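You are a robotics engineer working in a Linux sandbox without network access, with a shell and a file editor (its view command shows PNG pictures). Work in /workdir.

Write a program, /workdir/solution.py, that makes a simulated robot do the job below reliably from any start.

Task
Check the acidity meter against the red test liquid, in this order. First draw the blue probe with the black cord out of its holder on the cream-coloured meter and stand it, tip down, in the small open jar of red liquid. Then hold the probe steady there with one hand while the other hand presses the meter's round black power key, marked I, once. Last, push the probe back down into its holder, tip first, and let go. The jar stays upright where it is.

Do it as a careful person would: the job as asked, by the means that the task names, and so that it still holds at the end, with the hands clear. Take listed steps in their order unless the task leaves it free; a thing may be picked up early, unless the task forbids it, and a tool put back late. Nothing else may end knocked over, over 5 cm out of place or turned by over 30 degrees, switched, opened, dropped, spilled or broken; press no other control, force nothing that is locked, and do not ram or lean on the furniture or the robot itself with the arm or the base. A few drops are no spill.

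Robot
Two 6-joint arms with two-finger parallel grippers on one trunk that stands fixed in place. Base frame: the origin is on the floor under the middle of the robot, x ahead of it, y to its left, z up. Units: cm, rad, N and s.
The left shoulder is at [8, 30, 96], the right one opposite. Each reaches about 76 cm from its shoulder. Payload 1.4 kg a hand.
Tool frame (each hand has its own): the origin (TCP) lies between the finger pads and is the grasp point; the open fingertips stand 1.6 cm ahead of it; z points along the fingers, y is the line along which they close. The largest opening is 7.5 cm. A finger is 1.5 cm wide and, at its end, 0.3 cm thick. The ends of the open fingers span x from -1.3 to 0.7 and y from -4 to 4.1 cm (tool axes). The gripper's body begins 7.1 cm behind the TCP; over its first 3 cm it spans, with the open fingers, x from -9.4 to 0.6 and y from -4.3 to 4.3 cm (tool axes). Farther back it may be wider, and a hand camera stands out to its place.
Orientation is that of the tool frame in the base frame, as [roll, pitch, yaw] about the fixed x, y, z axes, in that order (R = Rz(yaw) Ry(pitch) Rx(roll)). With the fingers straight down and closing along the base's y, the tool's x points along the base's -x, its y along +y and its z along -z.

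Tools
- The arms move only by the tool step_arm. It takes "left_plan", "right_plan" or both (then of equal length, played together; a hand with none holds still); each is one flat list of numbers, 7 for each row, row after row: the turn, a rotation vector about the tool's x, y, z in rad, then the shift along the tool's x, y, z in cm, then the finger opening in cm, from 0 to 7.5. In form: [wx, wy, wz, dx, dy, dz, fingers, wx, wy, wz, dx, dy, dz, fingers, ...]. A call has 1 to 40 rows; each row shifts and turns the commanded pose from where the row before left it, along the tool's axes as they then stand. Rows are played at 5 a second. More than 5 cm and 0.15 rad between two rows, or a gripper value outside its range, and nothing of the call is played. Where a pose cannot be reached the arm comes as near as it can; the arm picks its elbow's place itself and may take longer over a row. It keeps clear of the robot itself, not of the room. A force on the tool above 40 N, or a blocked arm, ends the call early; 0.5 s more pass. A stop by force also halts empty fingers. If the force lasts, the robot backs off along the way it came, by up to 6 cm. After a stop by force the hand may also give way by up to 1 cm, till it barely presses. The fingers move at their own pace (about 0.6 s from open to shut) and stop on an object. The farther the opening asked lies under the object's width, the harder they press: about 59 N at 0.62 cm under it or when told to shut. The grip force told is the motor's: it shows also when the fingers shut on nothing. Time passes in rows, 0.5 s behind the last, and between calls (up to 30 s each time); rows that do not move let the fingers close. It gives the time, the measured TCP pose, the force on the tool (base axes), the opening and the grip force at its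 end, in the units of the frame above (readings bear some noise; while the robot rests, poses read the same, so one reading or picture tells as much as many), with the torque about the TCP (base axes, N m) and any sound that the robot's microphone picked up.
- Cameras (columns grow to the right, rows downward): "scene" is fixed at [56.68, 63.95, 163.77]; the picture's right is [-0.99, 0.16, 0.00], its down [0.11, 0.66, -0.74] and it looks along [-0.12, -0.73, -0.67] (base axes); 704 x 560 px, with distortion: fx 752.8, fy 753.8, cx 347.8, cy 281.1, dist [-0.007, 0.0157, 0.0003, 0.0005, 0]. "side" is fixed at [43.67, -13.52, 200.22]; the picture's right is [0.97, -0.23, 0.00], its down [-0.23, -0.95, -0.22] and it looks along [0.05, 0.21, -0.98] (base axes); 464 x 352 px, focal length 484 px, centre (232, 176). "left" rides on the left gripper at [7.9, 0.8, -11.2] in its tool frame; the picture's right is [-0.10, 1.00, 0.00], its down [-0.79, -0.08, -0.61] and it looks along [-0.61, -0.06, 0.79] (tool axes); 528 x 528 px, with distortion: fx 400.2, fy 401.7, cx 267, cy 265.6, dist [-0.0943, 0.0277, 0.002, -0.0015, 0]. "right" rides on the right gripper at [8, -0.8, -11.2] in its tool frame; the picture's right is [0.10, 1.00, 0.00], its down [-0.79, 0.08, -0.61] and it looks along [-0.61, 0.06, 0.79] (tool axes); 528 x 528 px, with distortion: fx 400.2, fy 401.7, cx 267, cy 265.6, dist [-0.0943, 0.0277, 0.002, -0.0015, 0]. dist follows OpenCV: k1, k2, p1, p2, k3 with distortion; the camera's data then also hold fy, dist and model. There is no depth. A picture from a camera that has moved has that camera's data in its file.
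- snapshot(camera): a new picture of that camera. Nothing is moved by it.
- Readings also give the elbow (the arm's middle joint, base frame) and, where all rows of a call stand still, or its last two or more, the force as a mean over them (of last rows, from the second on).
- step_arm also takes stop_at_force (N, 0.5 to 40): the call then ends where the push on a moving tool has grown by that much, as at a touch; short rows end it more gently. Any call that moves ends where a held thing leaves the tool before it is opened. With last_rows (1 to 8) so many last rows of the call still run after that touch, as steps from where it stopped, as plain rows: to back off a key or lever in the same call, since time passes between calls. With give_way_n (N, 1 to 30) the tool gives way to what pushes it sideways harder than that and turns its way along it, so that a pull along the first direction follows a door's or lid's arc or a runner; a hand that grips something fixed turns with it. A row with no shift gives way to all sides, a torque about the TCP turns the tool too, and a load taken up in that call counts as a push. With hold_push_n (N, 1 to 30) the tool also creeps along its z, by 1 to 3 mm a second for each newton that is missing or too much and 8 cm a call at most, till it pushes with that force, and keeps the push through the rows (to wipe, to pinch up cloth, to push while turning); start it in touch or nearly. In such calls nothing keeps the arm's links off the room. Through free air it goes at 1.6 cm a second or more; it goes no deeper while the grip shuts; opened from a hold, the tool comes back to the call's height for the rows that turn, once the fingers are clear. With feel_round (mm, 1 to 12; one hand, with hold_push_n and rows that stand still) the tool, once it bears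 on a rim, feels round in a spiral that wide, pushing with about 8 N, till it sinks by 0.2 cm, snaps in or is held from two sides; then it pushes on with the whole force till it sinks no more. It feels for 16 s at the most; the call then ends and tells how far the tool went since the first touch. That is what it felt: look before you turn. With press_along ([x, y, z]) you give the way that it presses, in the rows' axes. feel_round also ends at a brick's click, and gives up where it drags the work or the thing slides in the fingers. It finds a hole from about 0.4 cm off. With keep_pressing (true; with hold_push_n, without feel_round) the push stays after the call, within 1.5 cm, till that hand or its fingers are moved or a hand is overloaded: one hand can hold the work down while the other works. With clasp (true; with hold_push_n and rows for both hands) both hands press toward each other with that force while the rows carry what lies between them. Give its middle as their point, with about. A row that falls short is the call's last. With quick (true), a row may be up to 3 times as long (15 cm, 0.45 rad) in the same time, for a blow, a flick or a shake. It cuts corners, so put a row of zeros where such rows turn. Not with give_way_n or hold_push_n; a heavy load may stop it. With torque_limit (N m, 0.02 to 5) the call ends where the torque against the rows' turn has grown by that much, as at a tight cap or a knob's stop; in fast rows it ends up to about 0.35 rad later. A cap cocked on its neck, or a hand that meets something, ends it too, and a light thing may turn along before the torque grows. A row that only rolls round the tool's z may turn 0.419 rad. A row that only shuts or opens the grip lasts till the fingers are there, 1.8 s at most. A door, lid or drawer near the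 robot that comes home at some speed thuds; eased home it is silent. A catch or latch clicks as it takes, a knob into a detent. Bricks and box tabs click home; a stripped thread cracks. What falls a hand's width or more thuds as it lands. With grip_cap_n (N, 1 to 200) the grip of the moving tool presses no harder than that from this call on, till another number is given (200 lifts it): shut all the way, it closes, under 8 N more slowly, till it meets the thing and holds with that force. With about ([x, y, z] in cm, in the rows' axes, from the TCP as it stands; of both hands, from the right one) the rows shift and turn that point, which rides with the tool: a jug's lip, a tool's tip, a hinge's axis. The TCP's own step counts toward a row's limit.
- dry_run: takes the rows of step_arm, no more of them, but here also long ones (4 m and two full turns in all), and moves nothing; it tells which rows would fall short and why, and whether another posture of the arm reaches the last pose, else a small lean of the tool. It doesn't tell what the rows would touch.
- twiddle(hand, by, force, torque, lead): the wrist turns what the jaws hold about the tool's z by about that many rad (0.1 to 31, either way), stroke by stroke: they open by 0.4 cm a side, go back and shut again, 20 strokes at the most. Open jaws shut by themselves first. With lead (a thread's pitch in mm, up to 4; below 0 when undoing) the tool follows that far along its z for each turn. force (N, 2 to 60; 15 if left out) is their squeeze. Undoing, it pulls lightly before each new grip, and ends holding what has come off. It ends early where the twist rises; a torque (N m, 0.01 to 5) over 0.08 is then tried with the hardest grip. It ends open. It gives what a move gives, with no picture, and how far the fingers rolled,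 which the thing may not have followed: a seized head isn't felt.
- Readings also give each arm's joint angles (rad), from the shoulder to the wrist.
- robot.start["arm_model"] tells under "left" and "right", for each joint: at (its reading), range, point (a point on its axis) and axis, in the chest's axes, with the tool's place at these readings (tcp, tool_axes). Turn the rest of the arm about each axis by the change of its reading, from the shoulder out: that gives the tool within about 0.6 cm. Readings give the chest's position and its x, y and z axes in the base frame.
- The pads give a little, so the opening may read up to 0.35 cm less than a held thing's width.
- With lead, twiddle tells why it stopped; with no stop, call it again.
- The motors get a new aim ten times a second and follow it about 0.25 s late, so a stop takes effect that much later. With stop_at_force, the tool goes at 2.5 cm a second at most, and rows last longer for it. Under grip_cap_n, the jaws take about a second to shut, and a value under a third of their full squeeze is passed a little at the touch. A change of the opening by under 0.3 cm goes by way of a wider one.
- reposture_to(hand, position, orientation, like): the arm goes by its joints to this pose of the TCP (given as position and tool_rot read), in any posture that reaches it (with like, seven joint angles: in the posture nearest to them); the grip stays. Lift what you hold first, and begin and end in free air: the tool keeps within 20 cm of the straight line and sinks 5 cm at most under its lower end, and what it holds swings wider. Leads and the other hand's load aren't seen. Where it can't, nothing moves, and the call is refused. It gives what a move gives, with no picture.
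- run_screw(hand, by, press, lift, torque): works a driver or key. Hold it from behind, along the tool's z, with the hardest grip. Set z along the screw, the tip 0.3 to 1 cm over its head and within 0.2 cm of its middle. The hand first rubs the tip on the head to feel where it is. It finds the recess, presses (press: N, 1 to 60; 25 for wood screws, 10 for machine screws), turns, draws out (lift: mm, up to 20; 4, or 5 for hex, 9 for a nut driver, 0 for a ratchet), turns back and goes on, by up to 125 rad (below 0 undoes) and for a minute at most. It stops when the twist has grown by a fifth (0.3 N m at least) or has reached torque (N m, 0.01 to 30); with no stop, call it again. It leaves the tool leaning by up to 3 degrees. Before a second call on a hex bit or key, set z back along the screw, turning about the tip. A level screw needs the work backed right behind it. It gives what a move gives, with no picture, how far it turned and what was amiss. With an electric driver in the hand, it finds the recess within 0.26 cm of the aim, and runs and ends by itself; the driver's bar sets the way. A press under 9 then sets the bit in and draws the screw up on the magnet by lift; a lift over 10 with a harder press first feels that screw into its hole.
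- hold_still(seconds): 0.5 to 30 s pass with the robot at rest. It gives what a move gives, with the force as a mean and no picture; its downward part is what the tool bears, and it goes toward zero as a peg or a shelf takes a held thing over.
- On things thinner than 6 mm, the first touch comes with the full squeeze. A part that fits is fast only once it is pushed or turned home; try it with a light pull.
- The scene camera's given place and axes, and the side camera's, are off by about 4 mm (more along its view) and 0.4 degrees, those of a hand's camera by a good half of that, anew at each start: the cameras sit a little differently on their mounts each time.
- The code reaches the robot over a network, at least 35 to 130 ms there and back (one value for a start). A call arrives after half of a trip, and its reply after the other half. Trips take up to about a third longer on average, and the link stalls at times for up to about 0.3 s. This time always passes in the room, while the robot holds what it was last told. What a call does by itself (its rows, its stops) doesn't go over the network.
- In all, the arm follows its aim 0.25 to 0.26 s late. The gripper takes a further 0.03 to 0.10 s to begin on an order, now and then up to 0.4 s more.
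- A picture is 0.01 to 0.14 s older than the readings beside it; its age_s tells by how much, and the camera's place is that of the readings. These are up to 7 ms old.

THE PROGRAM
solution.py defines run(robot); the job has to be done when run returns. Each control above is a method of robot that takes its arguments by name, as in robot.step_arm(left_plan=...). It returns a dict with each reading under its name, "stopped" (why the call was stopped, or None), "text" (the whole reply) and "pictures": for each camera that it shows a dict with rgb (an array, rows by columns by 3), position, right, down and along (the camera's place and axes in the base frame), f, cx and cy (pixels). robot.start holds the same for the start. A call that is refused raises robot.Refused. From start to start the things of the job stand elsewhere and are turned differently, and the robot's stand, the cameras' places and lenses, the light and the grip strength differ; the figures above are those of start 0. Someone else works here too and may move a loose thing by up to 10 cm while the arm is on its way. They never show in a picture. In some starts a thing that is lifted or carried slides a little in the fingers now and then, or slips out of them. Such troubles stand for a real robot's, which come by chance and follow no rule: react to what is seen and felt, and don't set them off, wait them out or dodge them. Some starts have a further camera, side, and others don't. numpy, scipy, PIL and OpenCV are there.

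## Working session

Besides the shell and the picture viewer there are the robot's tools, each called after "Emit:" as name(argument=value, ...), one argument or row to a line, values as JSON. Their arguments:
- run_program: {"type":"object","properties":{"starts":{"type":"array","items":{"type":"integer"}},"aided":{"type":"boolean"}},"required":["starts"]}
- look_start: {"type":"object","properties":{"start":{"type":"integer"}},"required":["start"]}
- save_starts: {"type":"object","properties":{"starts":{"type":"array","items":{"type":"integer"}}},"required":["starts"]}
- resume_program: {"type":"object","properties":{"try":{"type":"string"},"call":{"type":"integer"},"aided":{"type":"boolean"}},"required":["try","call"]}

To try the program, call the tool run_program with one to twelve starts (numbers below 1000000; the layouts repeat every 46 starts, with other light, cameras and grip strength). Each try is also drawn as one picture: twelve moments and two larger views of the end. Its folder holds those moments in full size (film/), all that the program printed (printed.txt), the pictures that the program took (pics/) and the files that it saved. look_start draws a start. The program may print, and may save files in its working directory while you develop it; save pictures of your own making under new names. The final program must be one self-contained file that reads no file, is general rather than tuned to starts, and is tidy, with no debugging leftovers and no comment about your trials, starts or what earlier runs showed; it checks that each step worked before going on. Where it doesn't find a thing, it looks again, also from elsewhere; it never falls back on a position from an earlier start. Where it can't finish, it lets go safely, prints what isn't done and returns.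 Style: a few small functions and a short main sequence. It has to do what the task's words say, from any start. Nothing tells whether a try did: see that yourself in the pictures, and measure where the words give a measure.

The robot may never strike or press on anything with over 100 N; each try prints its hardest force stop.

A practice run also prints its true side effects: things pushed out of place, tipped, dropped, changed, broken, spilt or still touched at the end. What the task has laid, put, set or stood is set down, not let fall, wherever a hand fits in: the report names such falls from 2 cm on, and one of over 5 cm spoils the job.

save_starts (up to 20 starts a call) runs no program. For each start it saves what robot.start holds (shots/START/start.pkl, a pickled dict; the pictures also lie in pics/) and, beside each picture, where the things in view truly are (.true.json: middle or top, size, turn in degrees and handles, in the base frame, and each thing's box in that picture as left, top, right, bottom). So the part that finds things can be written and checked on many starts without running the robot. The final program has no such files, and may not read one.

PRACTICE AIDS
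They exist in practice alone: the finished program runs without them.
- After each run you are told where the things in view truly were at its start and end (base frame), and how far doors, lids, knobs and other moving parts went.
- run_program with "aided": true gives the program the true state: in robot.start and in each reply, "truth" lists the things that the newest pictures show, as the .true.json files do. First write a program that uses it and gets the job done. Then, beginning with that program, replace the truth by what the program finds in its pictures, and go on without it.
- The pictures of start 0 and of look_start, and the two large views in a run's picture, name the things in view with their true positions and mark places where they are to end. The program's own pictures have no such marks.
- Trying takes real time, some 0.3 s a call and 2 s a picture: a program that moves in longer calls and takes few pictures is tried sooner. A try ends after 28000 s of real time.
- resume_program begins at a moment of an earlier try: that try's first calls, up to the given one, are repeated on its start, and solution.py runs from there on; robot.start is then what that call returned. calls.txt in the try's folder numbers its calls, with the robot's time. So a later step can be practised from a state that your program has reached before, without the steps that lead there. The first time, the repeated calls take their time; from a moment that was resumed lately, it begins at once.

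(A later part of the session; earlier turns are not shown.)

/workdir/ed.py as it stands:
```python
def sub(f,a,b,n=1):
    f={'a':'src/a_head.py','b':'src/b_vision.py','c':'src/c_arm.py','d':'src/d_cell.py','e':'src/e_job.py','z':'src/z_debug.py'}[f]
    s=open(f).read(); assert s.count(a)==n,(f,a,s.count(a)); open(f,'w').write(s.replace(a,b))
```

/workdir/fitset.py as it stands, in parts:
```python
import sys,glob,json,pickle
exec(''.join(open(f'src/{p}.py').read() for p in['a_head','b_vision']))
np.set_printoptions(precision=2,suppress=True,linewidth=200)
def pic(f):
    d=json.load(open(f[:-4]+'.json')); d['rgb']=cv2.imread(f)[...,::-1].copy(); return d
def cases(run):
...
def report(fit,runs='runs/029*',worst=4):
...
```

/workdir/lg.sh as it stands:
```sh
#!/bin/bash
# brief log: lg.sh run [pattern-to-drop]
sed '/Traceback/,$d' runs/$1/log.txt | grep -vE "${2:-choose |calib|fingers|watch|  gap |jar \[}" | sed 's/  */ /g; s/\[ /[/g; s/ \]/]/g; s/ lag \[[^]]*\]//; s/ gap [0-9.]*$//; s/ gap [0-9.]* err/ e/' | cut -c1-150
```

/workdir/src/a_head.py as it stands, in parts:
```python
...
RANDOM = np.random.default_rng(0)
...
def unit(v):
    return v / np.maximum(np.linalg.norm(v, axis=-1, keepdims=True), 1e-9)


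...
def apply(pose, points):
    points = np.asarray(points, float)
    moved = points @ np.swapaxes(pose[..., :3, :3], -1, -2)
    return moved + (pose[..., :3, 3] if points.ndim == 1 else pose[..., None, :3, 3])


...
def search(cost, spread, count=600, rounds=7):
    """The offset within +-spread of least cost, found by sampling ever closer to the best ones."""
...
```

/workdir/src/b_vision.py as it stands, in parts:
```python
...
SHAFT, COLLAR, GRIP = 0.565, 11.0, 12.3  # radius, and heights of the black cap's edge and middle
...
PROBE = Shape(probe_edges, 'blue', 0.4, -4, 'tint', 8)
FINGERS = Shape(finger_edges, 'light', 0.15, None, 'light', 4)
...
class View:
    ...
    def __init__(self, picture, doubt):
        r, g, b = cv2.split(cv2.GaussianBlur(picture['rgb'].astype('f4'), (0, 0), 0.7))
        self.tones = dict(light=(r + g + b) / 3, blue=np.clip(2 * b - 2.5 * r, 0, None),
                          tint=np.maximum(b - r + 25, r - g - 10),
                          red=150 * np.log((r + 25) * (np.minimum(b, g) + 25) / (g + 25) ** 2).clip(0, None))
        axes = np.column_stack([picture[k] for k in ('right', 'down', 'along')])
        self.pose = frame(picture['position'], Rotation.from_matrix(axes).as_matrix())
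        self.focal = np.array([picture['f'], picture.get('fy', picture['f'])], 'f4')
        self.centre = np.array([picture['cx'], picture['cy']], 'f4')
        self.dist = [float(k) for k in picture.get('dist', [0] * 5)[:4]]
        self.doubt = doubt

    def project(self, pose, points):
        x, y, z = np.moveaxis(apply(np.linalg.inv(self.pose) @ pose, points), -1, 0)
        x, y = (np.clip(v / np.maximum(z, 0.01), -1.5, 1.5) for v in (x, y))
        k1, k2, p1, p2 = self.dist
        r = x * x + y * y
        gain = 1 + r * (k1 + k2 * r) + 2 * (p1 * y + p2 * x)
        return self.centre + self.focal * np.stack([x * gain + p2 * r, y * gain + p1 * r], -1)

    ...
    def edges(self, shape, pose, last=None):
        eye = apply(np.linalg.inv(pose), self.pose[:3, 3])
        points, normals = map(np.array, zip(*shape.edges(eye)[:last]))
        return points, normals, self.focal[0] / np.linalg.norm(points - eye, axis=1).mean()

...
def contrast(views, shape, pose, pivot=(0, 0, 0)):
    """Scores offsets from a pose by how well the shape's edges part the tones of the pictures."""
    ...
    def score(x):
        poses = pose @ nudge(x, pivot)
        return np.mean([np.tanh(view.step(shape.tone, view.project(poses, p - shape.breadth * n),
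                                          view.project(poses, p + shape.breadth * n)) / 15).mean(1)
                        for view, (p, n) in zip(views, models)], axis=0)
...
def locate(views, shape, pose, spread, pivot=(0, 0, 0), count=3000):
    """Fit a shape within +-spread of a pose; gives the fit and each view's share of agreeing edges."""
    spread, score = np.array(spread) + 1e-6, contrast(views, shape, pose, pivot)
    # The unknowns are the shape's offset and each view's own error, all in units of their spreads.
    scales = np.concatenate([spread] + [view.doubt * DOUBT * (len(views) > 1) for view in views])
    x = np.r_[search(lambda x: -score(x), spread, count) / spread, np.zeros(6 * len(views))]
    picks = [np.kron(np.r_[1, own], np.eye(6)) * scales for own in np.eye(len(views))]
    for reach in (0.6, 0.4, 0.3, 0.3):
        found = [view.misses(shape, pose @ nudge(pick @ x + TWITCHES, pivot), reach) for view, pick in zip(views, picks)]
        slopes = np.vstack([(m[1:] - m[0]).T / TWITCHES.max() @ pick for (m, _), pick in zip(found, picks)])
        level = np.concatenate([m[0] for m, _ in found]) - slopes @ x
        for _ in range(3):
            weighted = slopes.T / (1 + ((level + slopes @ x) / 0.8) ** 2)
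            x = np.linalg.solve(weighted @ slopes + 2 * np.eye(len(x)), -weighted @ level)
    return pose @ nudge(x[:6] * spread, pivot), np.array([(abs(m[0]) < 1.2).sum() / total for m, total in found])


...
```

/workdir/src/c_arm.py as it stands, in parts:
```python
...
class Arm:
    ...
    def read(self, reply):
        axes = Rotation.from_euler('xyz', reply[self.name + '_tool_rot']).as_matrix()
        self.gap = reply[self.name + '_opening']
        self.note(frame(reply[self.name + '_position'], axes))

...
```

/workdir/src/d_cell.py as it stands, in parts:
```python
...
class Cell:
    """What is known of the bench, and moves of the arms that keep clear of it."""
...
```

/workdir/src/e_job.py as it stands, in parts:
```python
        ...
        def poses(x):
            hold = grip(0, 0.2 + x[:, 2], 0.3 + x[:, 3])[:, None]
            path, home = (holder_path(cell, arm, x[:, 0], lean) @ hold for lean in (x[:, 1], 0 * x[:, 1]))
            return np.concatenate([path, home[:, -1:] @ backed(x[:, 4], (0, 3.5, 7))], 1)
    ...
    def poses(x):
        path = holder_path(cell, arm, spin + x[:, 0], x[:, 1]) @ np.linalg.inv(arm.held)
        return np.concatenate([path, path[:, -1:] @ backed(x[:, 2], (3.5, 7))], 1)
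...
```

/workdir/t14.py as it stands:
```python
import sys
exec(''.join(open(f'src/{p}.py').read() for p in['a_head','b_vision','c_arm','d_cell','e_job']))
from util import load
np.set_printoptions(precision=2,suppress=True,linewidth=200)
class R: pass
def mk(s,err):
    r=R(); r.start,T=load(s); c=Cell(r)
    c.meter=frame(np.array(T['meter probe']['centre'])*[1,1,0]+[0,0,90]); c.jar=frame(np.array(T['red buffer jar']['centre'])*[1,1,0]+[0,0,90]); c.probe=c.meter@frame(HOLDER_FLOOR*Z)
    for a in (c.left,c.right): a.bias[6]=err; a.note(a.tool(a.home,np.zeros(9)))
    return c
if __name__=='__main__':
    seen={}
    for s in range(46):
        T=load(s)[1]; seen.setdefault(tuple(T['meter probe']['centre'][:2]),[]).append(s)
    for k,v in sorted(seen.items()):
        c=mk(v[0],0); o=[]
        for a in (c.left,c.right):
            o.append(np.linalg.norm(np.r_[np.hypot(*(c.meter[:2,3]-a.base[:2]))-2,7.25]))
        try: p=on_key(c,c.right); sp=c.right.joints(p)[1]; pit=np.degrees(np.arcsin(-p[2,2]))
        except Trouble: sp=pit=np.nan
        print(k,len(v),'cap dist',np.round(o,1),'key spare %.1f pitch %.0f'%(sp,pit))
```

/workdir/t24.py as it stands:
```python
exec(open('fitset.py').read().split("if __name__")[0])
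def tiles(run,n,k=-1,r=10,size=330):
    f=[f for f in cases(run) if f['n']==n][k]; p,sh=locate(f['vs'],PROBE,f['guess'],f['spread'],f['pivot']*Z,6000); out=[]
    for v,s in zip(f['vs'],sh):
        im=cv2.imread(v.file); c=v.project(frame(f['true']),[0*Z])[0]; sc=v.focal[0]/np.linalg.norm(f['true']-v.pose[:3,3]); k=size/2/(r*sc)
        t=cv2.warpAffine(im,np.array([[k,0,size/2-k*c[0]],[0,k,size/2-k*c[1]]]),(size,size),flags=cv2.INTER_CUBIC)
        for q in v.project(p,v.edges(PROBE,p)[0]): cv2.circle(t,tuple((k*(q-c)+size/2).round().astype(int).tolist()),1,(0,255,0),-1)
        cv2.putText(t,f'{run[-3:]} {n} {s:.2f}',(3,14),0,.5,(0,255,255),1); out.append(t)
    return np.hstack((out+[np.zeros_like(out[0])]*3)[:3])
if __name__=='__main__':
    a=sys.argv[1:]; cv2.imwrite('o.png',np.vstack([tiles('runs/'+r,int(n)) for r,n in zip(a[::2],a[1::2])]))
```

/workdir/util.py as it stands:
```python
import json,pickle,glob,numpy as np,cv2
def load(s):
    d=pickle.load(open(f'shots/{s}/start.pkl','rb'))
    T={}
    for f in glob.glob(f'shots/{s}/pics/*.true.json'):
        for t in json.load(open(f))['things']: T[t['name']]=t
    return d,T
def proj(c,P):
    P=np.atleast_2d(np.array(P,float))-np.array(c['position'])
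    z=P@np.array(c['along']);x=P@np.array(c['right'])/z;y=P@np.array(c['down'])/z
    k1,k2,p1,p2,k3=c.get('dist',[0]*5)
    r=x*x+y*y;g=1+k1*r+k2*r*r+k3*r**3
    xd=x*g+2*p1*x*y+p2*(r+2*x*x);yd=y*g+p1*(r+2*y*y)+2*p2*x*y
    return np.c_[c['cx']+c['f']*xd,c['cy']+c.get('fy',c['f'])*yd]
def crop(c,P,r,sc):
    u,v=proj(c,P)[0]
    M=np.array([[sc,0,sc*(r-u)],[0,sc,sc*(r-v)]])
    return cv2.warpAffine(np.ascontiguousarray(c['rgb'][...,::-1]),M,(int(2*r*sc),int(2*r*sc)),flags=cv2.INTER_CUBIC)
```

View /workdir/o.png

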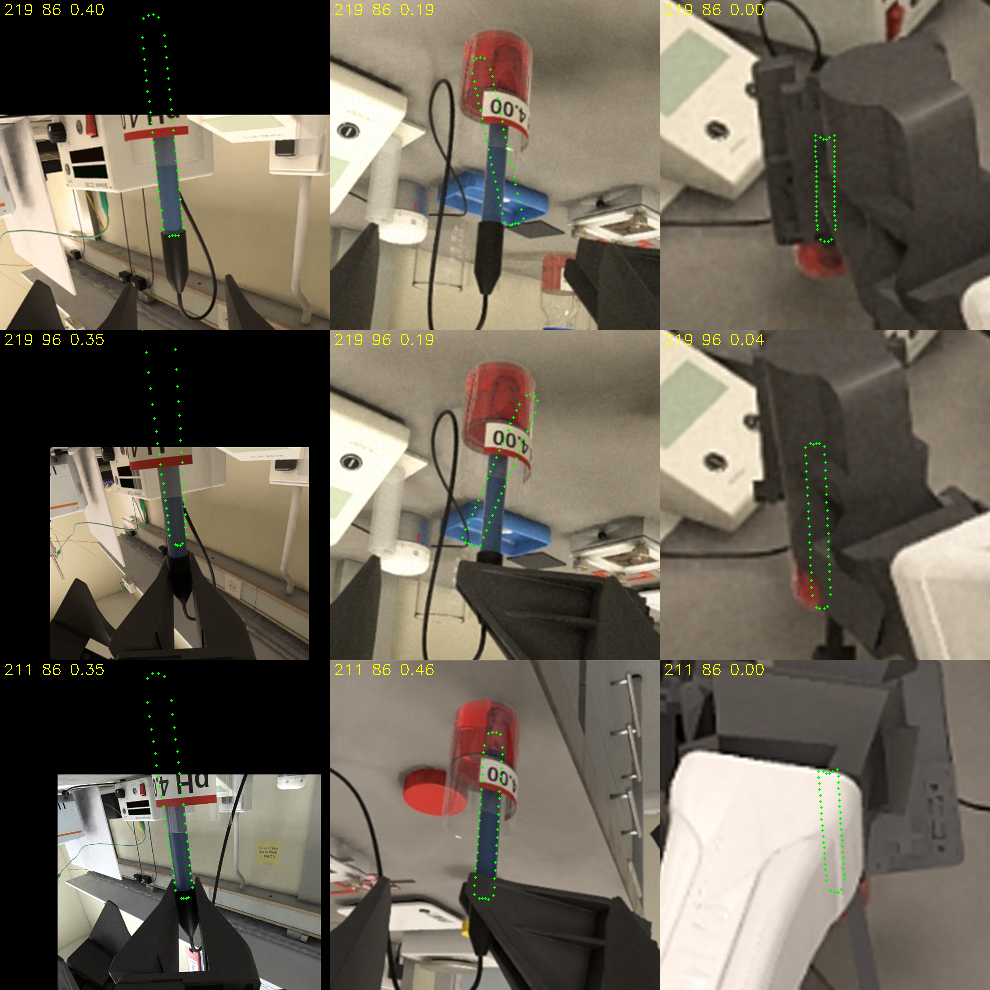

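View /workdir/o2.png

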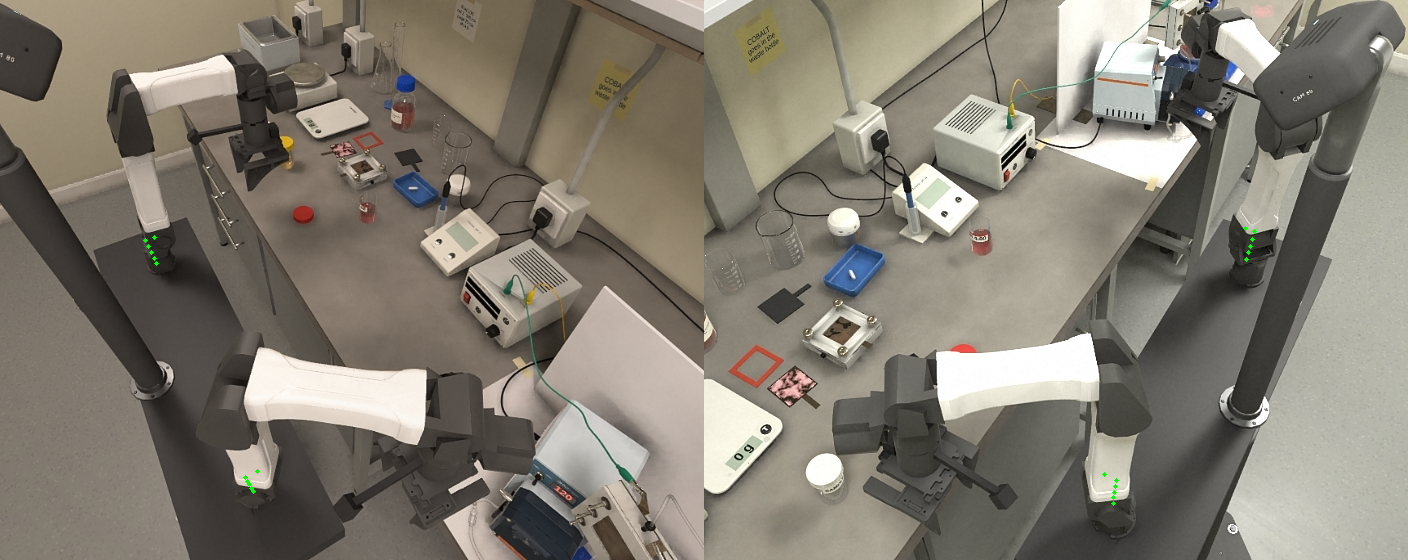

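```bash
cd /workdir && export OMP_NUM_THREADS=1 && cat > t25.py <<'EOF'
exec(open('t14.py').read().split("if __name__")[0])
E=[]
for s in range(60):
    r=R(); r.start,T=load(s); c=Cell(r)
    for a in (c.left,c.right):
        j=np.array(r.start[a.name+'_joint angles']); q=j[[0,1,3,4,5,6]].copy(); q[4]=q[4]-np.pi/2
        if s==0: print(j,a.exact)
        E.append(np.r_[np.degrees(a.exact-q),r.start['chest position']])
E=np.array(E); print(E.mean(0),E.std(0),abs(E-E.mean(0)).max(0))
print(r.start['arm_model']['right'])
EOF
python t25.py | cut -c1-1500; cat calfit4.py | head -50
```

```text
[-0.01  0.08  0.    1.52  1.53  1.58 -0.01] [ 0.01  0.08  1.53  1.53 -0.01  0.  ]
[-0.63  0.02  0.    1.58  1.53  1.57 -0.64] [-0.63  0.02  1.58  1.53 -0.   -0.64]
[ 0.18  0.    0.01  0.   -0.14  0.51  0.   -0.   96.  ] [2.85 0.05 0.06 0.06 0.51 2.9  0.01 0.01 0.01] [30.79  0.14  0.18  0.19  1.13 31.53  0.03  0.03  0.02]
{'at': [-0.63198, 0.02304, 0.0, 1.58371, 1.52961, 1.56643, -0.62745], 'range': [[-2.58309, 3.01942], [-1.53589, 2.05949], [0.0, 0.0], [0.03491, 3.05433], [-1.53589, 1.53589], [0.03491, 3.10669], [-2.05949, 2.05949]], 'point': [[6.0, -30.0, -4.09], [7.62, -31.18, 0.0], [7.62, -31.18, 0.0], [8.1, -31.54, 26.39], [28.03, -46.13, 31.51], [31.25, -48.49, 24.13], [28.09, -46.15, 20.58]], 'axis': [[0.0, 0.0, 1.0], [0.5908, 0.8068, 0.0], [0.0, 0.0, 0.0], [0.5908, 0.8068, 0.0], [0.5908, 0.8068, 0.0], [-0.8068, 0.5908, -0.0052], [0.0068, 0.0005, -1.0]], 'slides': [False, False, False, False, False, False, False], 'tcp': [23.78, -46.13, 7.45], 'tool_axes': [[-1.0, 0.0046, -0.0068], [0.0046, 1.0, 0.0005], [0.0068, 0.0005, -1.0]]}
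from calfit import *
g0=np.radians([0.18,1.1,-0.2,0.5,-0.32,1.94])
def fit4(ss,arm,g,sp):
    q=np.array([s['q'] for s in ss]); cam=np.array([s['cam'] for s in ss]); marks=apply(ss[0]['meter'],CASE); seen=apply(np.linalg.inv(cam),marks)
    dq=np.zeros_like(q); w=grav(q); dq[:,1]=w@g[:3]; dq[:,2]=w[:,1:]@g[3:5]; dq[:,3]=w[:,2]*g[5]
    def raw(x):
        fa,t=arm.links(q+dq,np.r_[x[:6],x[12:15]]); t=t.copy(); t[:,:3,3]+=x[15]*fa[:,:3,2]+x[16]*unit(fa[:,:3,3]-arm.base)
        return apply(t@nudge(x[6:12])@ss[0]['fing'][0],seen)-marks
    return least_squares(lambda x:np.r_[raw(x).ravel()/0.25,x/sp],np.zeros(17),loss='soft_l1',x_scale=sp)
J=[0.015,0.015,0.02,0.03,0.03,0.04];t=1e-4
if __name__=='__main__':
  for name,sp in (('joints',J+[.15]*3+[.004]*3+[t]*3+[t,t]),('+links',J+[.15]*3+[.004]*3+[t]*3+[.7,.7]),('+fore',J+[.15]*3+[.004]*3+[t]*3+[.9,t]),('+upper',J+[.15]*3+[.004]*3+[t]*3+[t,.9]),('+toolx',J+[1,.15,.15]+[.004]*3+[t]*3+[t,t]),('+toolz',J+[.15,.15,1]+[.004]*3+[t]*3+[t,t]),
    ('+toolrot',J+[.15]*3+[.04]*3+[t]*3+[t,t]),('+basex',J+[.15]*3+[.004]*3+[1,t,t]+[t,t]),('+basexy',J+[.15]*3+[.004]*3+[1,1,t]+[t,t]),('+basez',J+[.15]*3+[.004]*3+[t,t,1]+[t,t]),('+tool6',J+[.6]*3+[.04]*3+[t]*3+[t,t]),('all',J+[.6]*3+[.04]*3+[.7]*3+[.5,.5])):
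    R_=[fit4(ss,arms[k[1]],g0,np.array(sp)) for k,ss in G.items() if len(ss)>=5]; Xs=np.array([r.x for r in R_]); Xs[:,:6]=np.degrees(Xs[:,:6]); Xs[:,9:12]=np.degrees(Xs[:,9:12])
    ev=sum(2*r.cost+np.linalg.slogdet((r.jac*sp).T@(r.jac*sp))[1] for r in R_)
    print(name.ljust(9),round(sum(2*r.cost for r in R_)),'evid',round(ev),'sd',Xs.std(0).round(1))
```

```bash
cd /workdir && export OMP_NUM_THREADS=1
cat > t26.py <<'EOF'
exec(open('fitset.py').read().split("if __name__")[0])
from multiprocessing import Pool
def one(run):
    out=[]
    for f in cases(run):
        if f['kind']!='held free' and f['kind']!='stand holder': continue
        p,sh=locate(f['vs'],PROBE,f['guess'],f['spread'],f['pivot']*Z,3000)
        for v,s in zip(f['vs'],sh):
            if s<.35: continue
            im=cv2.GaussianBlur(cv2.imread(v.file).astype('f4'),(0,0),.7)
            px=v.project(p,np.outer(np.linspace(8,10.3,6),Z)).round().astype(int)
            if px.min()<0 or px.max()>=min(im.shape[:2]): continue
            b,g,r=np.median(im[px[:,1],px[:,0]],0); out.append((r,g,b,'scene' in v.file))
    # tray
    f=pic(run+'/pics/000_scene.png'); return out
with Pool(2) as p: A=np.array(sum(p.map(one,sorted(glob.glob('runs/029*')+glob.glob('runs/030*'))),[]))
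for k in (0,1):
    a=A[A[:,3]==k]; r,g,b=a[:,:3].T; P=[0,2,10,50,90,98,100]
    print(len(a),'b',np.percentile(b,P),'b/r',np.percentile((b+5)/(r+5),P),'b/g',np.percentile((b+5)/(g+5),P))
for f in ('runs/030_start219/pics/*_right.png','runs/030_start143/pics/*_left.png','runs/030_start218/pics/*_scene.png','runs/030_start165/pics/*_left.png'):
    px=np.vstack([cv2.imread(x).reshape(-1,3)[::7] for x in glob.glob(f)]).astype(float); b,g,r=px.T; k=(b+5)/(r+5)
    print(np.histogram(k[(k>1.3)&(b>40)],[1.3,1.5,1.7,1.9,2.1,2.3,2.5,2.8,3.2,3.6,4,5,6,30])[0])
EOF
python t26.py
```

```text
327 b [ 52.82  59.68  66.4   92.44 131.51 149.08 162.58] b/r [0.67 1.26 1.4  1.65 1.83 1.92 1.95] b/g [0.8  1.13 1.19 1.3  1.36 1.38 1.41]
136 b [ 40.53  46.77  48.55  71.01  99.45 107.29 109.85] b/r [0.8  0.81 0.82 1.62 1.79 1.87 1.93] b/g [0.87 0.88 0.89 1.29 1.35 1.36 1.38]
[10807 10620  4835  2597   746   350   259   232   288   344  1073   528    64]
[1213 1405 1974 1584 1514  649 1104   90    2    0    0    0    0]
[ 771 1146 1062  876 1109 2675  938  293  252  207  355  142   83]
[2402 3338 4766 5741 3235 1104 2256  282   21    6    3    7    1]
```

```bash
cd /workdir && export OMP_NUM_THREADS=1 && cat > t27.py <<'EOF'
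import sys
src=open('fitset.py').read().split("if __name__")[0]
code=''.join(open(f'src/{p}.py').read() for p in['a_head','b_vision'])
K,TOP,MODE=float(sys.argv[1]),float(sys.argv[2]),sys.argv[3]
code=code.replace("blue=np.clip(2 * b - 2.5 * r, 0, None)",f"blue=np.minimum(2 * b - 2.5 * r, {TOP} * r - 2 * b).clip(0)").replace("lambda x: -score(x)",f"lambda x: {K} * ((x / spread) ** 2).sum(1) - score(x)")
exec(code); exec(src.split('\n',2)[0]); exec(src.split('\n',2)[2])
def fit(f):
    p,sh=locate(f['vs'],PROBE,f['guess'],f['spread'],f['pivot']*Z,6000)
    if sh.max()>=.25 and sh.min()<.2 and MODE=='re': p,_=locate(list(compress(f['vs'],sh>=.2)),PROBE,f['guess'],f['spread'],f['pivot']*Z,6000)
    if sh.max()>=.25 and sh.min()<.2 and MODE=='loc': p,_=locate(list(compress(f['vs'],sh>=.2)),PROBE,p,np.array(f['spread'])/2,f['pivot']*Z,2000)
    return p,sh
report(fit,'runs/029* runs/030*',worst=int(sys.argv[4]))
EOF
for a in "0 99 re 0" "0.02 4.6 re 5" "0.02 4.6 none 5"; do echo "== $a"; python t27.py $a; done
```

```text
== 0 99 re 0
absent 162 max share [0.19 0.29 0.33 0.96] sum [0.29 0.33 0.44 0.96]
held free    150 xy [0.13 0.32 0.59] z [0.06 0.26 0.71] tilt [0.5 0.9 1.5] min max-share 0.77
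held holder  36 xy [0.14 0.26 0.45] z [0.06 1.28 2.11] tilt [0.4 0.8 1.5] min max-share 0.29
held jar     35 xy [0.27 0.44 1.42] z [0.12 0.51 1.64] tilt [ 0.5  1.1 19.2] min max-share 0.27
stand holder 55 xy [0.09 0.2  0.61] z [0.05 0.12 0.15] tilt [0.4 0.9 2.4] min max-share 0.35
stand jar    73 xy [0.3  0.69 2.53] z [0.12 0.42 0.54] tilt [ 0.7 13.5 32.3] min max-share 0.42
== 0.02 4.6 re 5
absent 162 max share [0.12 0.12 0.29 0.96] sum [0.17 0.19 0.29 0.96]
held free    150 xy [0.13 0.33 0.58] z [0.06 0.25 0.63] tilt [0.5 0.9 1.5] min max-share 0.77
       030_219 251 [ 0.23 -0.31  0.63] 0 [0.56 0.85 0.  ]
       030_219 124 [ 0.44 -0.38 -0.29] 1 [0.5  0.96 0.5 ]
       029_167 45 [0.3  0.48 0.26] 0 [0.46 0.98 0.85]
       029_167 104 [0.27 0.44 0.25] 0 [0.48 0.98 0.81]
       030_211 156 [-0.1   0.15  0.53] 1 [0.54 0.94 0.58]
held holder  36 xy [0.13 0.26 0.45] z [0.06 1.37 2.21] tilt [0.5 0.8 1.7] min max-share 0.25
       030_145 226 [-0.11  0.15 -2.21] 0 [0.21 0.25 0.  ]
       030_103 186 [ 0.18 -0.14 -2.14] -1 [0.21 0.29 0.  ]
       030_145 204 [-0.21  0.14 -1.37] -1 [0.42 0.67 0.  ]
       030_103 177 [-0.13 -0.07 -1.38] 1 [0.42 0.67 0.4 ]
       030_165 266 [-0.03  0.08 -1.37] -2 [0.25 0.25 0.  ]
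held jar     35 xy [0.27 0.38 0.63] z [0.13 0.5  1.47] tilt [0.6 1.  1.8] min max-share 0.42
       030_219 157 [-0.01 -0.06 -1.47] 0 [0.42 0.6  0.08]
       030_211 86 [0.57 0.27 0.92] 0 [0.4  0.46 0.  ]
       030_165 66 [-0.01  0.23  0.68] 1 [0.31 0.54 0.33]
stand holder 55 xy [0.08 0.2  0.61] z [0.05 0.11 0.15] tilt [0.4 0.9 2.4] min max-share 0.35
       029_145 33 [-0.49  0.36 -0.13] 0 [0.35 0.38 0.15]
stand jar    73 xy [0.27 0.57 2.52] z [0.12 0.44 0.54] tilt [ 0.7 10.1 32.3] min max-share 0.42
       030_211 120 [-1.28 -2.18 -0.3 ] 14 [0.9]
       030_211 182 [-0.72 -0.84 -0.54] 32 [0.92]
       030_211 200 [-0.72 -0.83 -0.54] 32 [0.92]
       029_103 204 [0.56 0.73 0.05] 15 [1.]
       029_103 205 [-0.46 -0.53 -0.41] 28 [0.83]
== 0.02 4.6 none 5
absent 162 max share [0.12 0.12 0.29 0.96] sum [0.17 0.19 0.29 0.96]
held free    150 xy [0.13 0.34 0.59] z [0.06 0.25 0.63] tilt [0.5 0.9 1.5] min max-share 0.77
       030_219 251 [ 0.23 -0.31  0.63] 0 [0.56 0.79 0.  ]
       030_219 124 [ 0.45 -0.38 -0.29] 1 [0.5  0.96 0.5 ]
       029_167 45 [0.3  0.48 0.26] 0 [0.46 0.98 0.85]
       029_167 55 [0.27 0.51 0.17] 0 [0.46 0.96 0.9 ]
       029_167 104 [0.27 0.43 0.25] 0 [0.48 0.98 0.81]
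held holder  36 xy [0.13 0.24 0.45] z [0.06 1.32 2.18] tilt [0.4 0.8 1.5] min max-share 0.25
       030_145 226 [-0.11  0.15 -2.18] 0 [0.21 0.25 0.  ]
       030_103 186 [ 0.17 -0.13 -2.04] -1 [0.21 0.29 0.  ]
       030_103 177 [-0.01 -0.03  1.7 ] 1 [0.52 0.73 0.35]
       030_145 204 [-0.2   0.14 -1.38] -1 [0.42 0.67 0.  ]
       030_165 266 [-0.03  0.08 -1.26] -2 [0.25 0.29 0.  ]
held jar     35 xy [0.27 0.39 0.63] z [0.1  0.49 0.92] tilt [0.5 0.9 1.1] min max-share 0.44
       030_211 86 [0.57 0.27 0.92] 0 [0.4  0.46 0.  ]
       030_165 66 [-0.02  0.23  0.67] 1 [0.33 0.54 0.35]
       030_211 63 [-0.11  0.05  0.59] 0 [0.31 0.54 0.4 ]
       030_211 163 [-0.05  0.24  0.54] 1 [0.31 0.54 0.38]
stand holder 55 xy [0.09 0.2  0.61] z [0.05 0.11 0.15] tilt [0.5 1.  2.4] min max-share 0.35
       029_145 33 [-0.49  0.36 -0.11] 1 [0.35 0.38 0.15]
stand jar    73 xy [0.27 0.59 2.53] z [0.12 0.44 0.54] tilt [ 0.7  8.3 32.3] min max-share 0.42
       030_211 120 [-1.28 -2.18 -0.3 ] 14 [0.9]
       030_211 200 [-0.72 -0.83 -0.54] 32 [0.92]
       030_211 182 [-0.72 -0.84 -0.54] 32 [0.92]
       029_103 204 [0.56 0.73 0.05] 15 [1.]
       029_103 205 [-0.46 -0.53 -0.41] 28 [0.83]
```

```bash
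cd /workdir && export OMP_NUM_THREADS=1 && python - <<'EOF'
from ed import sub
sub('b',"blue=np.clip(2 * b - 2.5 * r, 0, None),","blue=np.minimum(2 * b - 2.5 * r, 4.6 * r - 2 * b).clip(0),")
sub('b',"search(lambda x: -score(x), spread, count)","search(lambda x: 0.02 * ((x / spread) ** 2).sum(1) - score(x), spread, count)")
EOF
python t24.py 030_start145 204 030_start103 177 030_start103 186
```

```text
(no output)
```

View /workdir/o.png

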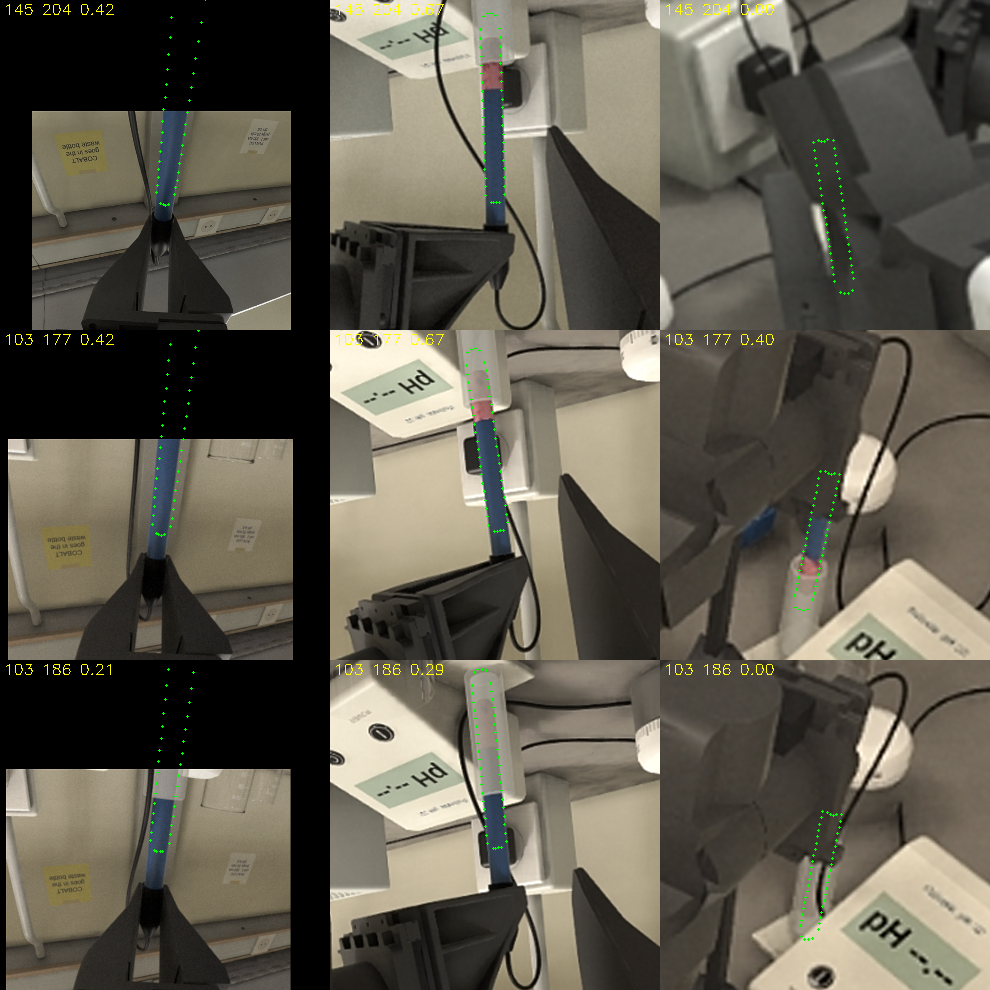

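```bash
cd /workdir && export OMP_NUM_THREADS=1 && python - <<'EOF'
from ed import sub
sub('a','''        fresh = np.repeat(best, 20, axis=0) + RANDOM.normal(size=(300, len(spread))) * 0.25 * 0.6 ** k
        tries = np.vstack([best, np.clip(fresh, -1, 1)])
''','''        size = np.where(RANDOM.random((300, len(spread))) < 0.15, 0.5, 0.25 * 0.6 ** k)  # a few leap far
        tries = np.vstack([best, np.clip(np.repeat(best, 20, axis=0) + RANDOM.normal(0, size), -1, 1)])
''')
sub('b','spread, count) / spread','spread, count, 9) / spread')
sub('a','count=600, rounds=7','count, rounds')
EOF
cat > t27.py <<'EOF'
import sys
exec(open('fitset.py').read().split("if __name__")[0]); MODE=sys.argv[1]
def fit(f):
    p,sh=locate(f['vs'],PROBE,f['guess'],f['spread'],f['pivot']*Z,6000)
    if sh.max()>=.25 and sh.min()<.2 and MODE=='re': p,_=locate(list(compress(f['vs'],sh>=.2)),PROBE,f['guess'],f['spread'],f['pivot']*Z,6000)
    return p,sh
R=report(fit,sys.argv[3] if len(sys.argv)>3 else 'runs/029* runs/030*',worst=int(sys.argv[2]))
print([(r[1],r[2],r[5]) for r in R if r[0]=='absent' and r[5].max()>.2])
EOF
for a in "re 3" "none 3"; do echo "== $a"; python t27.py $a; done
```

```text
== re 3
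absent 162 max share [0.12 0.12 0.29 0.96] sum [0.17 0.19 0.29 0.98]
held free    150 xy [0.13 0.33 0.59] z [0.06 0.25 0.65] tilt [0.5 0.9 1.5] min max-share 0.77
       030_219 251 [ 0.24 -0.31  0.65] 0 [0.56 0.85 0.  ]
       030_219 124 [ 0.45 -0.38 -0.29] 1 [0.5  0.96 0.5 ]
       029_167 45 [0.3  0.48 0.27] 0 [0.46 0.98 0.85]
held holder  36 xy [0.14 0.26 0.45] z [0.06 1.21 2.13] tilt [0.4 0.9 1.5] min max-share 0.25
       030_145 226 [-0.12  0.15 -2.13] 0 [0.21 0.25 0.  ]
       030_103 186 [ 0.18 -0.13 -2.07] -1 [0.21 0.29 0.  ]
       030_145 204 [-0.21  0.14 -1.37] -1 [0.42 0.67 0.  ]
held jar     35 xy [0.27 0.38 0.63] z [0.13 0.54 1.46] tilt [0.6 1.  1.3] min max-share 0.35
       030_219 157 [-0.02 -0.06 -1.46] 0 [0.29 0.35 0.15]
       030_211 86 [0.57 0.27 0.91] 0 [0.38 0.46 0.  ]
       030_165 66 [-0.01  0.23  0.67] 1 [0.35 0.54 0.35]
stand holder 55 xy [0.08 0.2  0.62] z [0.05 0.11 0.15] tilt [0.4 1.  2.4] min max-share 0.35
       029_145 33 [-0.5   0.36 -0.13] 1 [0.35 0.38 0.15]
stand jar    73 xy [0.26 0.56 2.53] z [0.13 0.44 0.54] tilt [ 0.7  3.7 32.3] min max-share 0.42
       030_211 120 [-1.28 -2.18 -0.3 ] 14 [0.9]
       030_211 200 [-0.72 -0.84 -0.54] 32 [0.92]
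       030_211 182 [-0.72 -0.84 -0.54] 32 [0.92]
[('030_211', 102, array([0.96, 0.02])), ('030_211', 179, array([0.29, 0.  , 0.  ]))]
== none 3
absent 162 max share [0.12 0.12 0.29 0.96] sum [0.17 0.19 0.29 0.98]
held free    150 xy [0.13 0.34 0.59] z [0.06 0.25 0.65] tilt [0.5 0.9 1.5] min max-share 0.77
       030_219 251 [ 0.24 -0.31  0.65] 0 [0.56 0.85 0.  ]
       030_219 124 [ 0.45 -0.38 -0.29] 1 [0.5  0.96 0.5 ]
       029_167 45 [0.3  0.48 0.26] 0 [0.46 0.98 0.85]
held holder  36 xy [0.13 0.24 0.45] z [0.06 1.33 2.18] tilt [0.3 0.9 1.7] min max-share 0.25
       030_145 226 [-0.11  0.15 -2.18] 0 [0.21 0.25 0.  ]
       030_103 186 [ 0.18 -0.13 -2.1 ] -1 [0.21 0.29 0.  ]
       030_145 204 [-0.2   0.14 -1.39] -1 [0.42 0.67 0.  ]
held jar     35 xy [0.27 0.4  0.91] z [0.12 0.47 0.92] tilt [0.6 1.1 3. ] min max-share 0.40
       030_211 86 [0.57 0.27 0.92] 0 [0.4  0.46 0.  ]
       029_103 53 [ 0.62 -0.67 -0.21] 3 [0.42 0.58 0.15]
       030_165 66 [-0.01  0.23  0.67] 1 [0.35 0.54 0.35]
stand holder 55 xy [0.08 0.21 0.61] z [0.05 0.1  0.15] tilt [0.5 0.9 2.4] min max-share 0.35
       029_145 33 [-0.49  0.36 -0.1 ] 1 [0.35 0.38 0.15]
stand jar    73 xy [0.25 0.56 2.53] z [0.12 0.44 0.54] tilt [ 0.6  3.9 32.3] min max-share 0.42
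       030_211 120 [-1.28 -2.18 -0.3 ] 14 [0.9]
       030_211 200 [-0.72 -0.84 -0.54] 32 [0.92]
       030_211 182 [-0.72 -0.84 -0.54] 32 [0.92]
[('030_211', 102, array([0.96, 0.02])), ('030_211', 179, array([0.29, 0.  , 0.  ]))]
```

```bash
cd /workdir && export OMP_NUM_THREADS=1 && cat > t28.py <<'EOF'
exec(open('fitset.py').read().split("if __name__")[0])
for run,n in (('030_start145',204),('030_start103',186),('030_start219',157)):
    f=[f for f in cases('runs/'+run) if f['n']==n][-1]; p,sh=locate(f['vs'],PROBE,f['guess'],f['spread'],f['pivot']*Z,6000)
    print(run,'guess err',apply(f['guess'],7.5*Z)-f['true'],'fit err',apply(p,7.5*Z)-f['true'])
    x=np.zeros((9,6)); x[:,2]=np.arange(-1,3.1,.5)
    for v in f['vs']: print('   ',contrast([v],PROBE,p)(x),v.doubt)
EOF
python t28.py; ./lg.sh 030_start103 "watch|  gap |jar \[|fingers|steer|calib|choose [lr]" | awk '$1>=170' | cut -c1-135
```

```text
030_start145 guess err [-0.2   0.18 -0.01] fit err [-0.2   0.14 -1.41]
    [0.34 0.39 0.47 0.5  0.54 0.54 0.53 0.53 0.53] 0.2
    [0.46 0.5  0.54 0.65 0.72 0.74 0.67 0.67 0.67] 0.05
    [0. 0. 0. 0. 0. 0. 0. 0. 0.] 0.07
030_start103 guess err [-0.02 -0.11 -1.36] fit err [ 0.19 -0.14 -2.13]
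    [0.17 0.22 0.28 0.32 0.36 0.38 0.42 0.51 0.47] 0.2
    [0.19 0.24 0.29 0.34 0.43 0.49 0.52 0.45 0.45] 0.05
    [0. 0. 0. 0. 0. 0. 0. 0. 0.] 0.07
030_start219 guess err [ 0.02 -0.08 -0.24] fit err [ 0.12 -0.18  0.  ]
    [0.2  0.19 0.23 0.25 0.22 0.23 0.23 0.23 0.22] 0.2
    [0.26 0.3  0.24 0.23 0.23 0.23 0.23 0.23 0.23] 0.05
    [0. 0. 0. 0. 0. 0. 0. 0. 0.] 0.07
177 332 TROUBLE find_jar the jar is not to be seen [0. 0.06 0.39]
177 332 probe [0.17 0.03 12.33] tip [-0.16 -0.13 4.84] tilt 2.7 [0.42 0.67 0.4] TRUE [0.3 0.1 13.7] tilt 2
177 332 held [-0.54 -0.14 13.66] pitch 7
178 340 follow r [-0.33 -0.2 0.09] [19. 8. -0.] e [-0.14 -0.16 -0.85]
186 348 METER [-0.08 -0.02 -0.] 0.8
186 348 TROUBLE find_jar the jar is not to be seen [0. 0.08 0.]
186 348 probe [-0.11 -0.24 7.92] tip [-0.11 -0.22 0.42] tilt 0.2 [0.23 0.29 0.] TRUE [-0.3 -0.1 9.9] tilt 1
186 348 probe [-0.12 -0.23 7.84] tip [-0.16 -0.17 0.34] tilt 0.5 [0.21 0.29] TRUE [-0.3 -0.1 9.9] tilt 1
186 348 held [-0.71 -0.02 14.36] pitch 7
186 348 let_go right
188 355 follow r [-5.07 -2.03 19.75] [19. 7. -0.] e [0.09 -0.01 -0.46]
188 355 clear_hands
189 362 follow r [-49.61 -32.13 25.02] [-16. 59. 4.] e [-0.18 0.02 0.22]
190 369 follow l [-49.99 47.7 24.81] [20. 60. 5.] e [-0.09 0.08 -0.04]
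```

```bash
cd /workdir && export OMP_NUM_THREADS=1 && python - <<'EOF'
from ed import sub
sub('b',"""    edges = [(h * Z + s * SHAFT * side, s * side) for h in np.linspace(0.9, 10.6, 20) for s in (-1, 1)]
""","""    edges = [(h * Z + s * SHAFT * side, s * unit(np.cross(Z, eye - s * SHAFT * side)))
             for h in np.linspace(0.9, 10.6, 20) for s in (-1, 1)]
""")
sub('b',"""        return points, normals, self.focal[0] / np.linalg.norm(points - eye, axis=1).mean()
""","""        return points, normals, points - eye
""")
sub('b',"""        points, normals, scale = self.edges(shape, poses[0])
        pixels = self.project(poses, points)
        across = unit(self.project(poses[0], points + 0.1 * normals) - pixels[0])[:, None]
""","""        points, normals, rays = self.edges(shape, poses[0])
        pixels, scale = self.project(poses, points), self.focal[0] / np.linalg.norm(rays, axis=1).mean()
        along = unit(self.project(poses[0], points + 0.1 * unit(np.cross(normals, rays))) - pixels[0])
        across = along[:, None, ::-1] * (-1, 1)
""")
sub('b',"""    x = np.r_[search(lambda x: 0.02 * ((x / spread) ** 2).sum(1) - score(x), spread, count, 9) / spread, np.zeros(6 * len(views))]
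""","""    rough = search(lambda x: 0.02 * ((x / spread) ** 2).sum(1) - score(x), spread, count, 9)
    x = rough = np.r_[rough / spread, np.zeros(6 * len(views))]
""")
sub('b',"-weighted @ level)","2 * rough - weighted @ level)")
EOF
for a in "re 3" "none 3"; do echo "== $a"; python t27.py $a; done
```

```text
== re 3
absent 162 max share [0.12 0.12 0.29 0.96] sum [0.17 0.17 0.29 0.96]
held free    150 xy [0.13 0.33 0.6 ] z [0.06 0.26 0.76] tilt [0.5 1.  1.5] min max-share 0.77
       030_219 118 [ 0.17 -0.12  0.75] 0 [0.5  0.92 0.  ]
       030_211 54 [-0.05 -0.01 -0.76] 1 [0.42 0.79 0.73]
       030_219 251 [ 0.22 -0.28  0.67] 0 [0.58 0.83 0.  ]
held holder  36 xy [0.11 0.28 0.51] z [0.05 0.24 1.7 ] tilt [0.4 1.  5.1] min max-share 0.31
       030_103 177 [-0.01 -0.03  1.7 ] 1 [0.52 0.77 0.38]
held jar     35 xy [0.28 0.39 0.6 ] z [0.12 0.38 0.61] tilt [0.5 1.1 2.4] min max-share 0.38
       030_211 86 [ 0.55  0.25 -0.34] 0 [0.4  0.46 0.  ]
       030_211 163 [-0.05  0.24  0.61] 1 [0.35 0.54 0.38]
       030_165 66 [-0.01  0.22  0.61] 1 [0.35 0.54 0.35]
stand holder 55 xy [0.11 0.24 0.61] z [0.04 0.12 0.2 ] tilt [0.9 3.2 6.5] min max-share 0.35
       029_145 33 [-0.49  0.36 -0.12] 0 [0.35 0.38 0.15]
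stand jar    73 xy [0.29 0.58 0.88] z [0.14 0.45 0.55] tilt [ 0.6 10.1 24.2] min max-share 0.44
       030_211 120 [-0.61 -0.62  0.26] 1 [0.9]
       030_219 102 [ 0.49 -0.72  0.15] 13 [0.71]
       030_211 196 [0.19 0.86 0.09] 16 [0.04 0.19 0.73]
[('030_211', 102, array([0.96, 0.  ])), ('030_211', 179, array([0.29, 0.  , 0.  ]))]
== none 3
absent 162 max share [0.12 0.19 0.29 0.96] sum [0.17 0.19 0.29 0.96]
held free    150 xy [0.13 0.33 0.6 ] z [0.06 0.26 0.68] tilt [0.5 1.  1.5] min max-share 0.77
       030_219 251 [ 0.22 -0.28  0.68] 0 [0.58 0.83 0.  ]
       029_167 45 [0.31 0.51 0.23] 0 [0.46 0.98 0.88]
       030_219 124 [ 0.43 -0.36 -0.29] 1 [0.5  0.96 0.5 ]
held holder  36 xy [0.11 0.25 0.44] z [0.05 0.23 0.39] tilt [0.4 1.  1.5] min max-share 0.31
held jar     35 xy [0.3  0.4  0.91] z [0.15 0.47 0.93] tilt [0.5 1.1 3. ] min max-share 0.40
       030_211 86 [0.56 0.28 0.93] 0 [0.38 0.46 0.  ]
       029_103 53 [ 0.61 -0.67 -0.2 ] 3 [0.42 0.58 0.15]
       029_103 141 [ 0.49 -0.45 -0.21] 1 [0.46 0.52 0.04]
stand holder 55 xy [0.1  0.25 0.61] z [0.05 0.12 0.18] tilt [1.  3.5 6.5] min max-share 0.35
       029_145 33 [-0.49  0.36 -0.09] 1 [0.35 0.38 0.15]
stand jar    73 xy [0.29 0.59 0.92] z [0.15 0.46 0.52] tilt [ 0.6  9.1 24.2] min max-share 0.44
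       030_219 102 [ 0.52 -0.76  0.08] 12 [0.71]
       030_211 120 [-0.62 -0.63  0.28] 1 [0.9]
       030_211 182 [0.15 0.81 0.18] 17 [0.98]
[('030_211', 102, array([0.96, 0.  ])), ('030_211', 179, array([0.29, 0.  , 0.  ]))]
```

```bash
cd /workdir && export OMP_NUM_THREADS=1 && python - <<'EOF'
from ed import sub
sub('b',"""    x = rough = np.r_[rough / spread, np.zeros(6 * len(views))]
""","""    x = np.r_[rough / spread, np.zeros(6 * len(views))]
    likely = x * (np.arange(len(x)) == 2)
""")
sub('b',"2 * rough - weighted","2 * likely - weighted")
EOF
cat > t28.py <<'EOF'
exec(open('fitset.py').read().split("if __name__")[0])
for run,n in (('030_start103',177),('030_start211',86),('030_start211',54)):
  f=[f for f in cases('runs/'+run) if f['n']==n][-1]; print(run,'guess err',apply(f['guess'],7.5*Z)-f['true'])
  sp=np.array(f['spread'])+1e-6; sc=contrast(f['vs'],PROBE,f['guess'],f['pivot']*Z)
  o=[]
  for i in range(8):
    r=search(lambda x:0.02*((x/sp)**2).sum(1)-sc(x),sp,6000,9); o.append(('%.2f %.3f'%(r[2],sc(r[None])[0])))
  print(o)
  print([ '%.2f'%(apply(locate(f['vs'],PROBE,f['guess'],f['spread'],f['pivot']*Z,6000)[0],7.5*Z)-f['true'])[2] for i in range(8)])
EOF
python t28.py
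```

```text
030_start103 guess err [-0.1  -0.01 -0.01]
['0.21 0.551', '0.29 0.552', '0.21 0.550', '0.29 0.551', '0.20 0.551', '0.20 0.552', '0.29 0.552', '0.20 0.552']
['1.67', '1.68', '0.24', '0.25', '0.25', '0.25', '0.25', '0.25']
030_start211 guess err [ 0.91  0.06 -0.07]
['0.69 0.268', '0.68 0.270', '0.69 0.267', '0.69 0.266', '0.69 0.268', '0.69 0.267', '0.68 0.268', '0.64 0.263']
['0.94', '0.95', '0.95', '0.95', '0.94', '2.40', '0.94', '0.95']
030_start211 guess err [-0.01 -0.05  0.04]
['-0.47 0.762', '-0.49 0.761', '-0.01 0.754', '-0.47 0.761', '-0.46 0.761', '-0.47 0.761', '-0.49 0.761', '-0.47 0.760']
['-0.73', '-0.76', '0.42', '-0.38', '-0.33', '-0.26', '-0.27', '-0.45']
```

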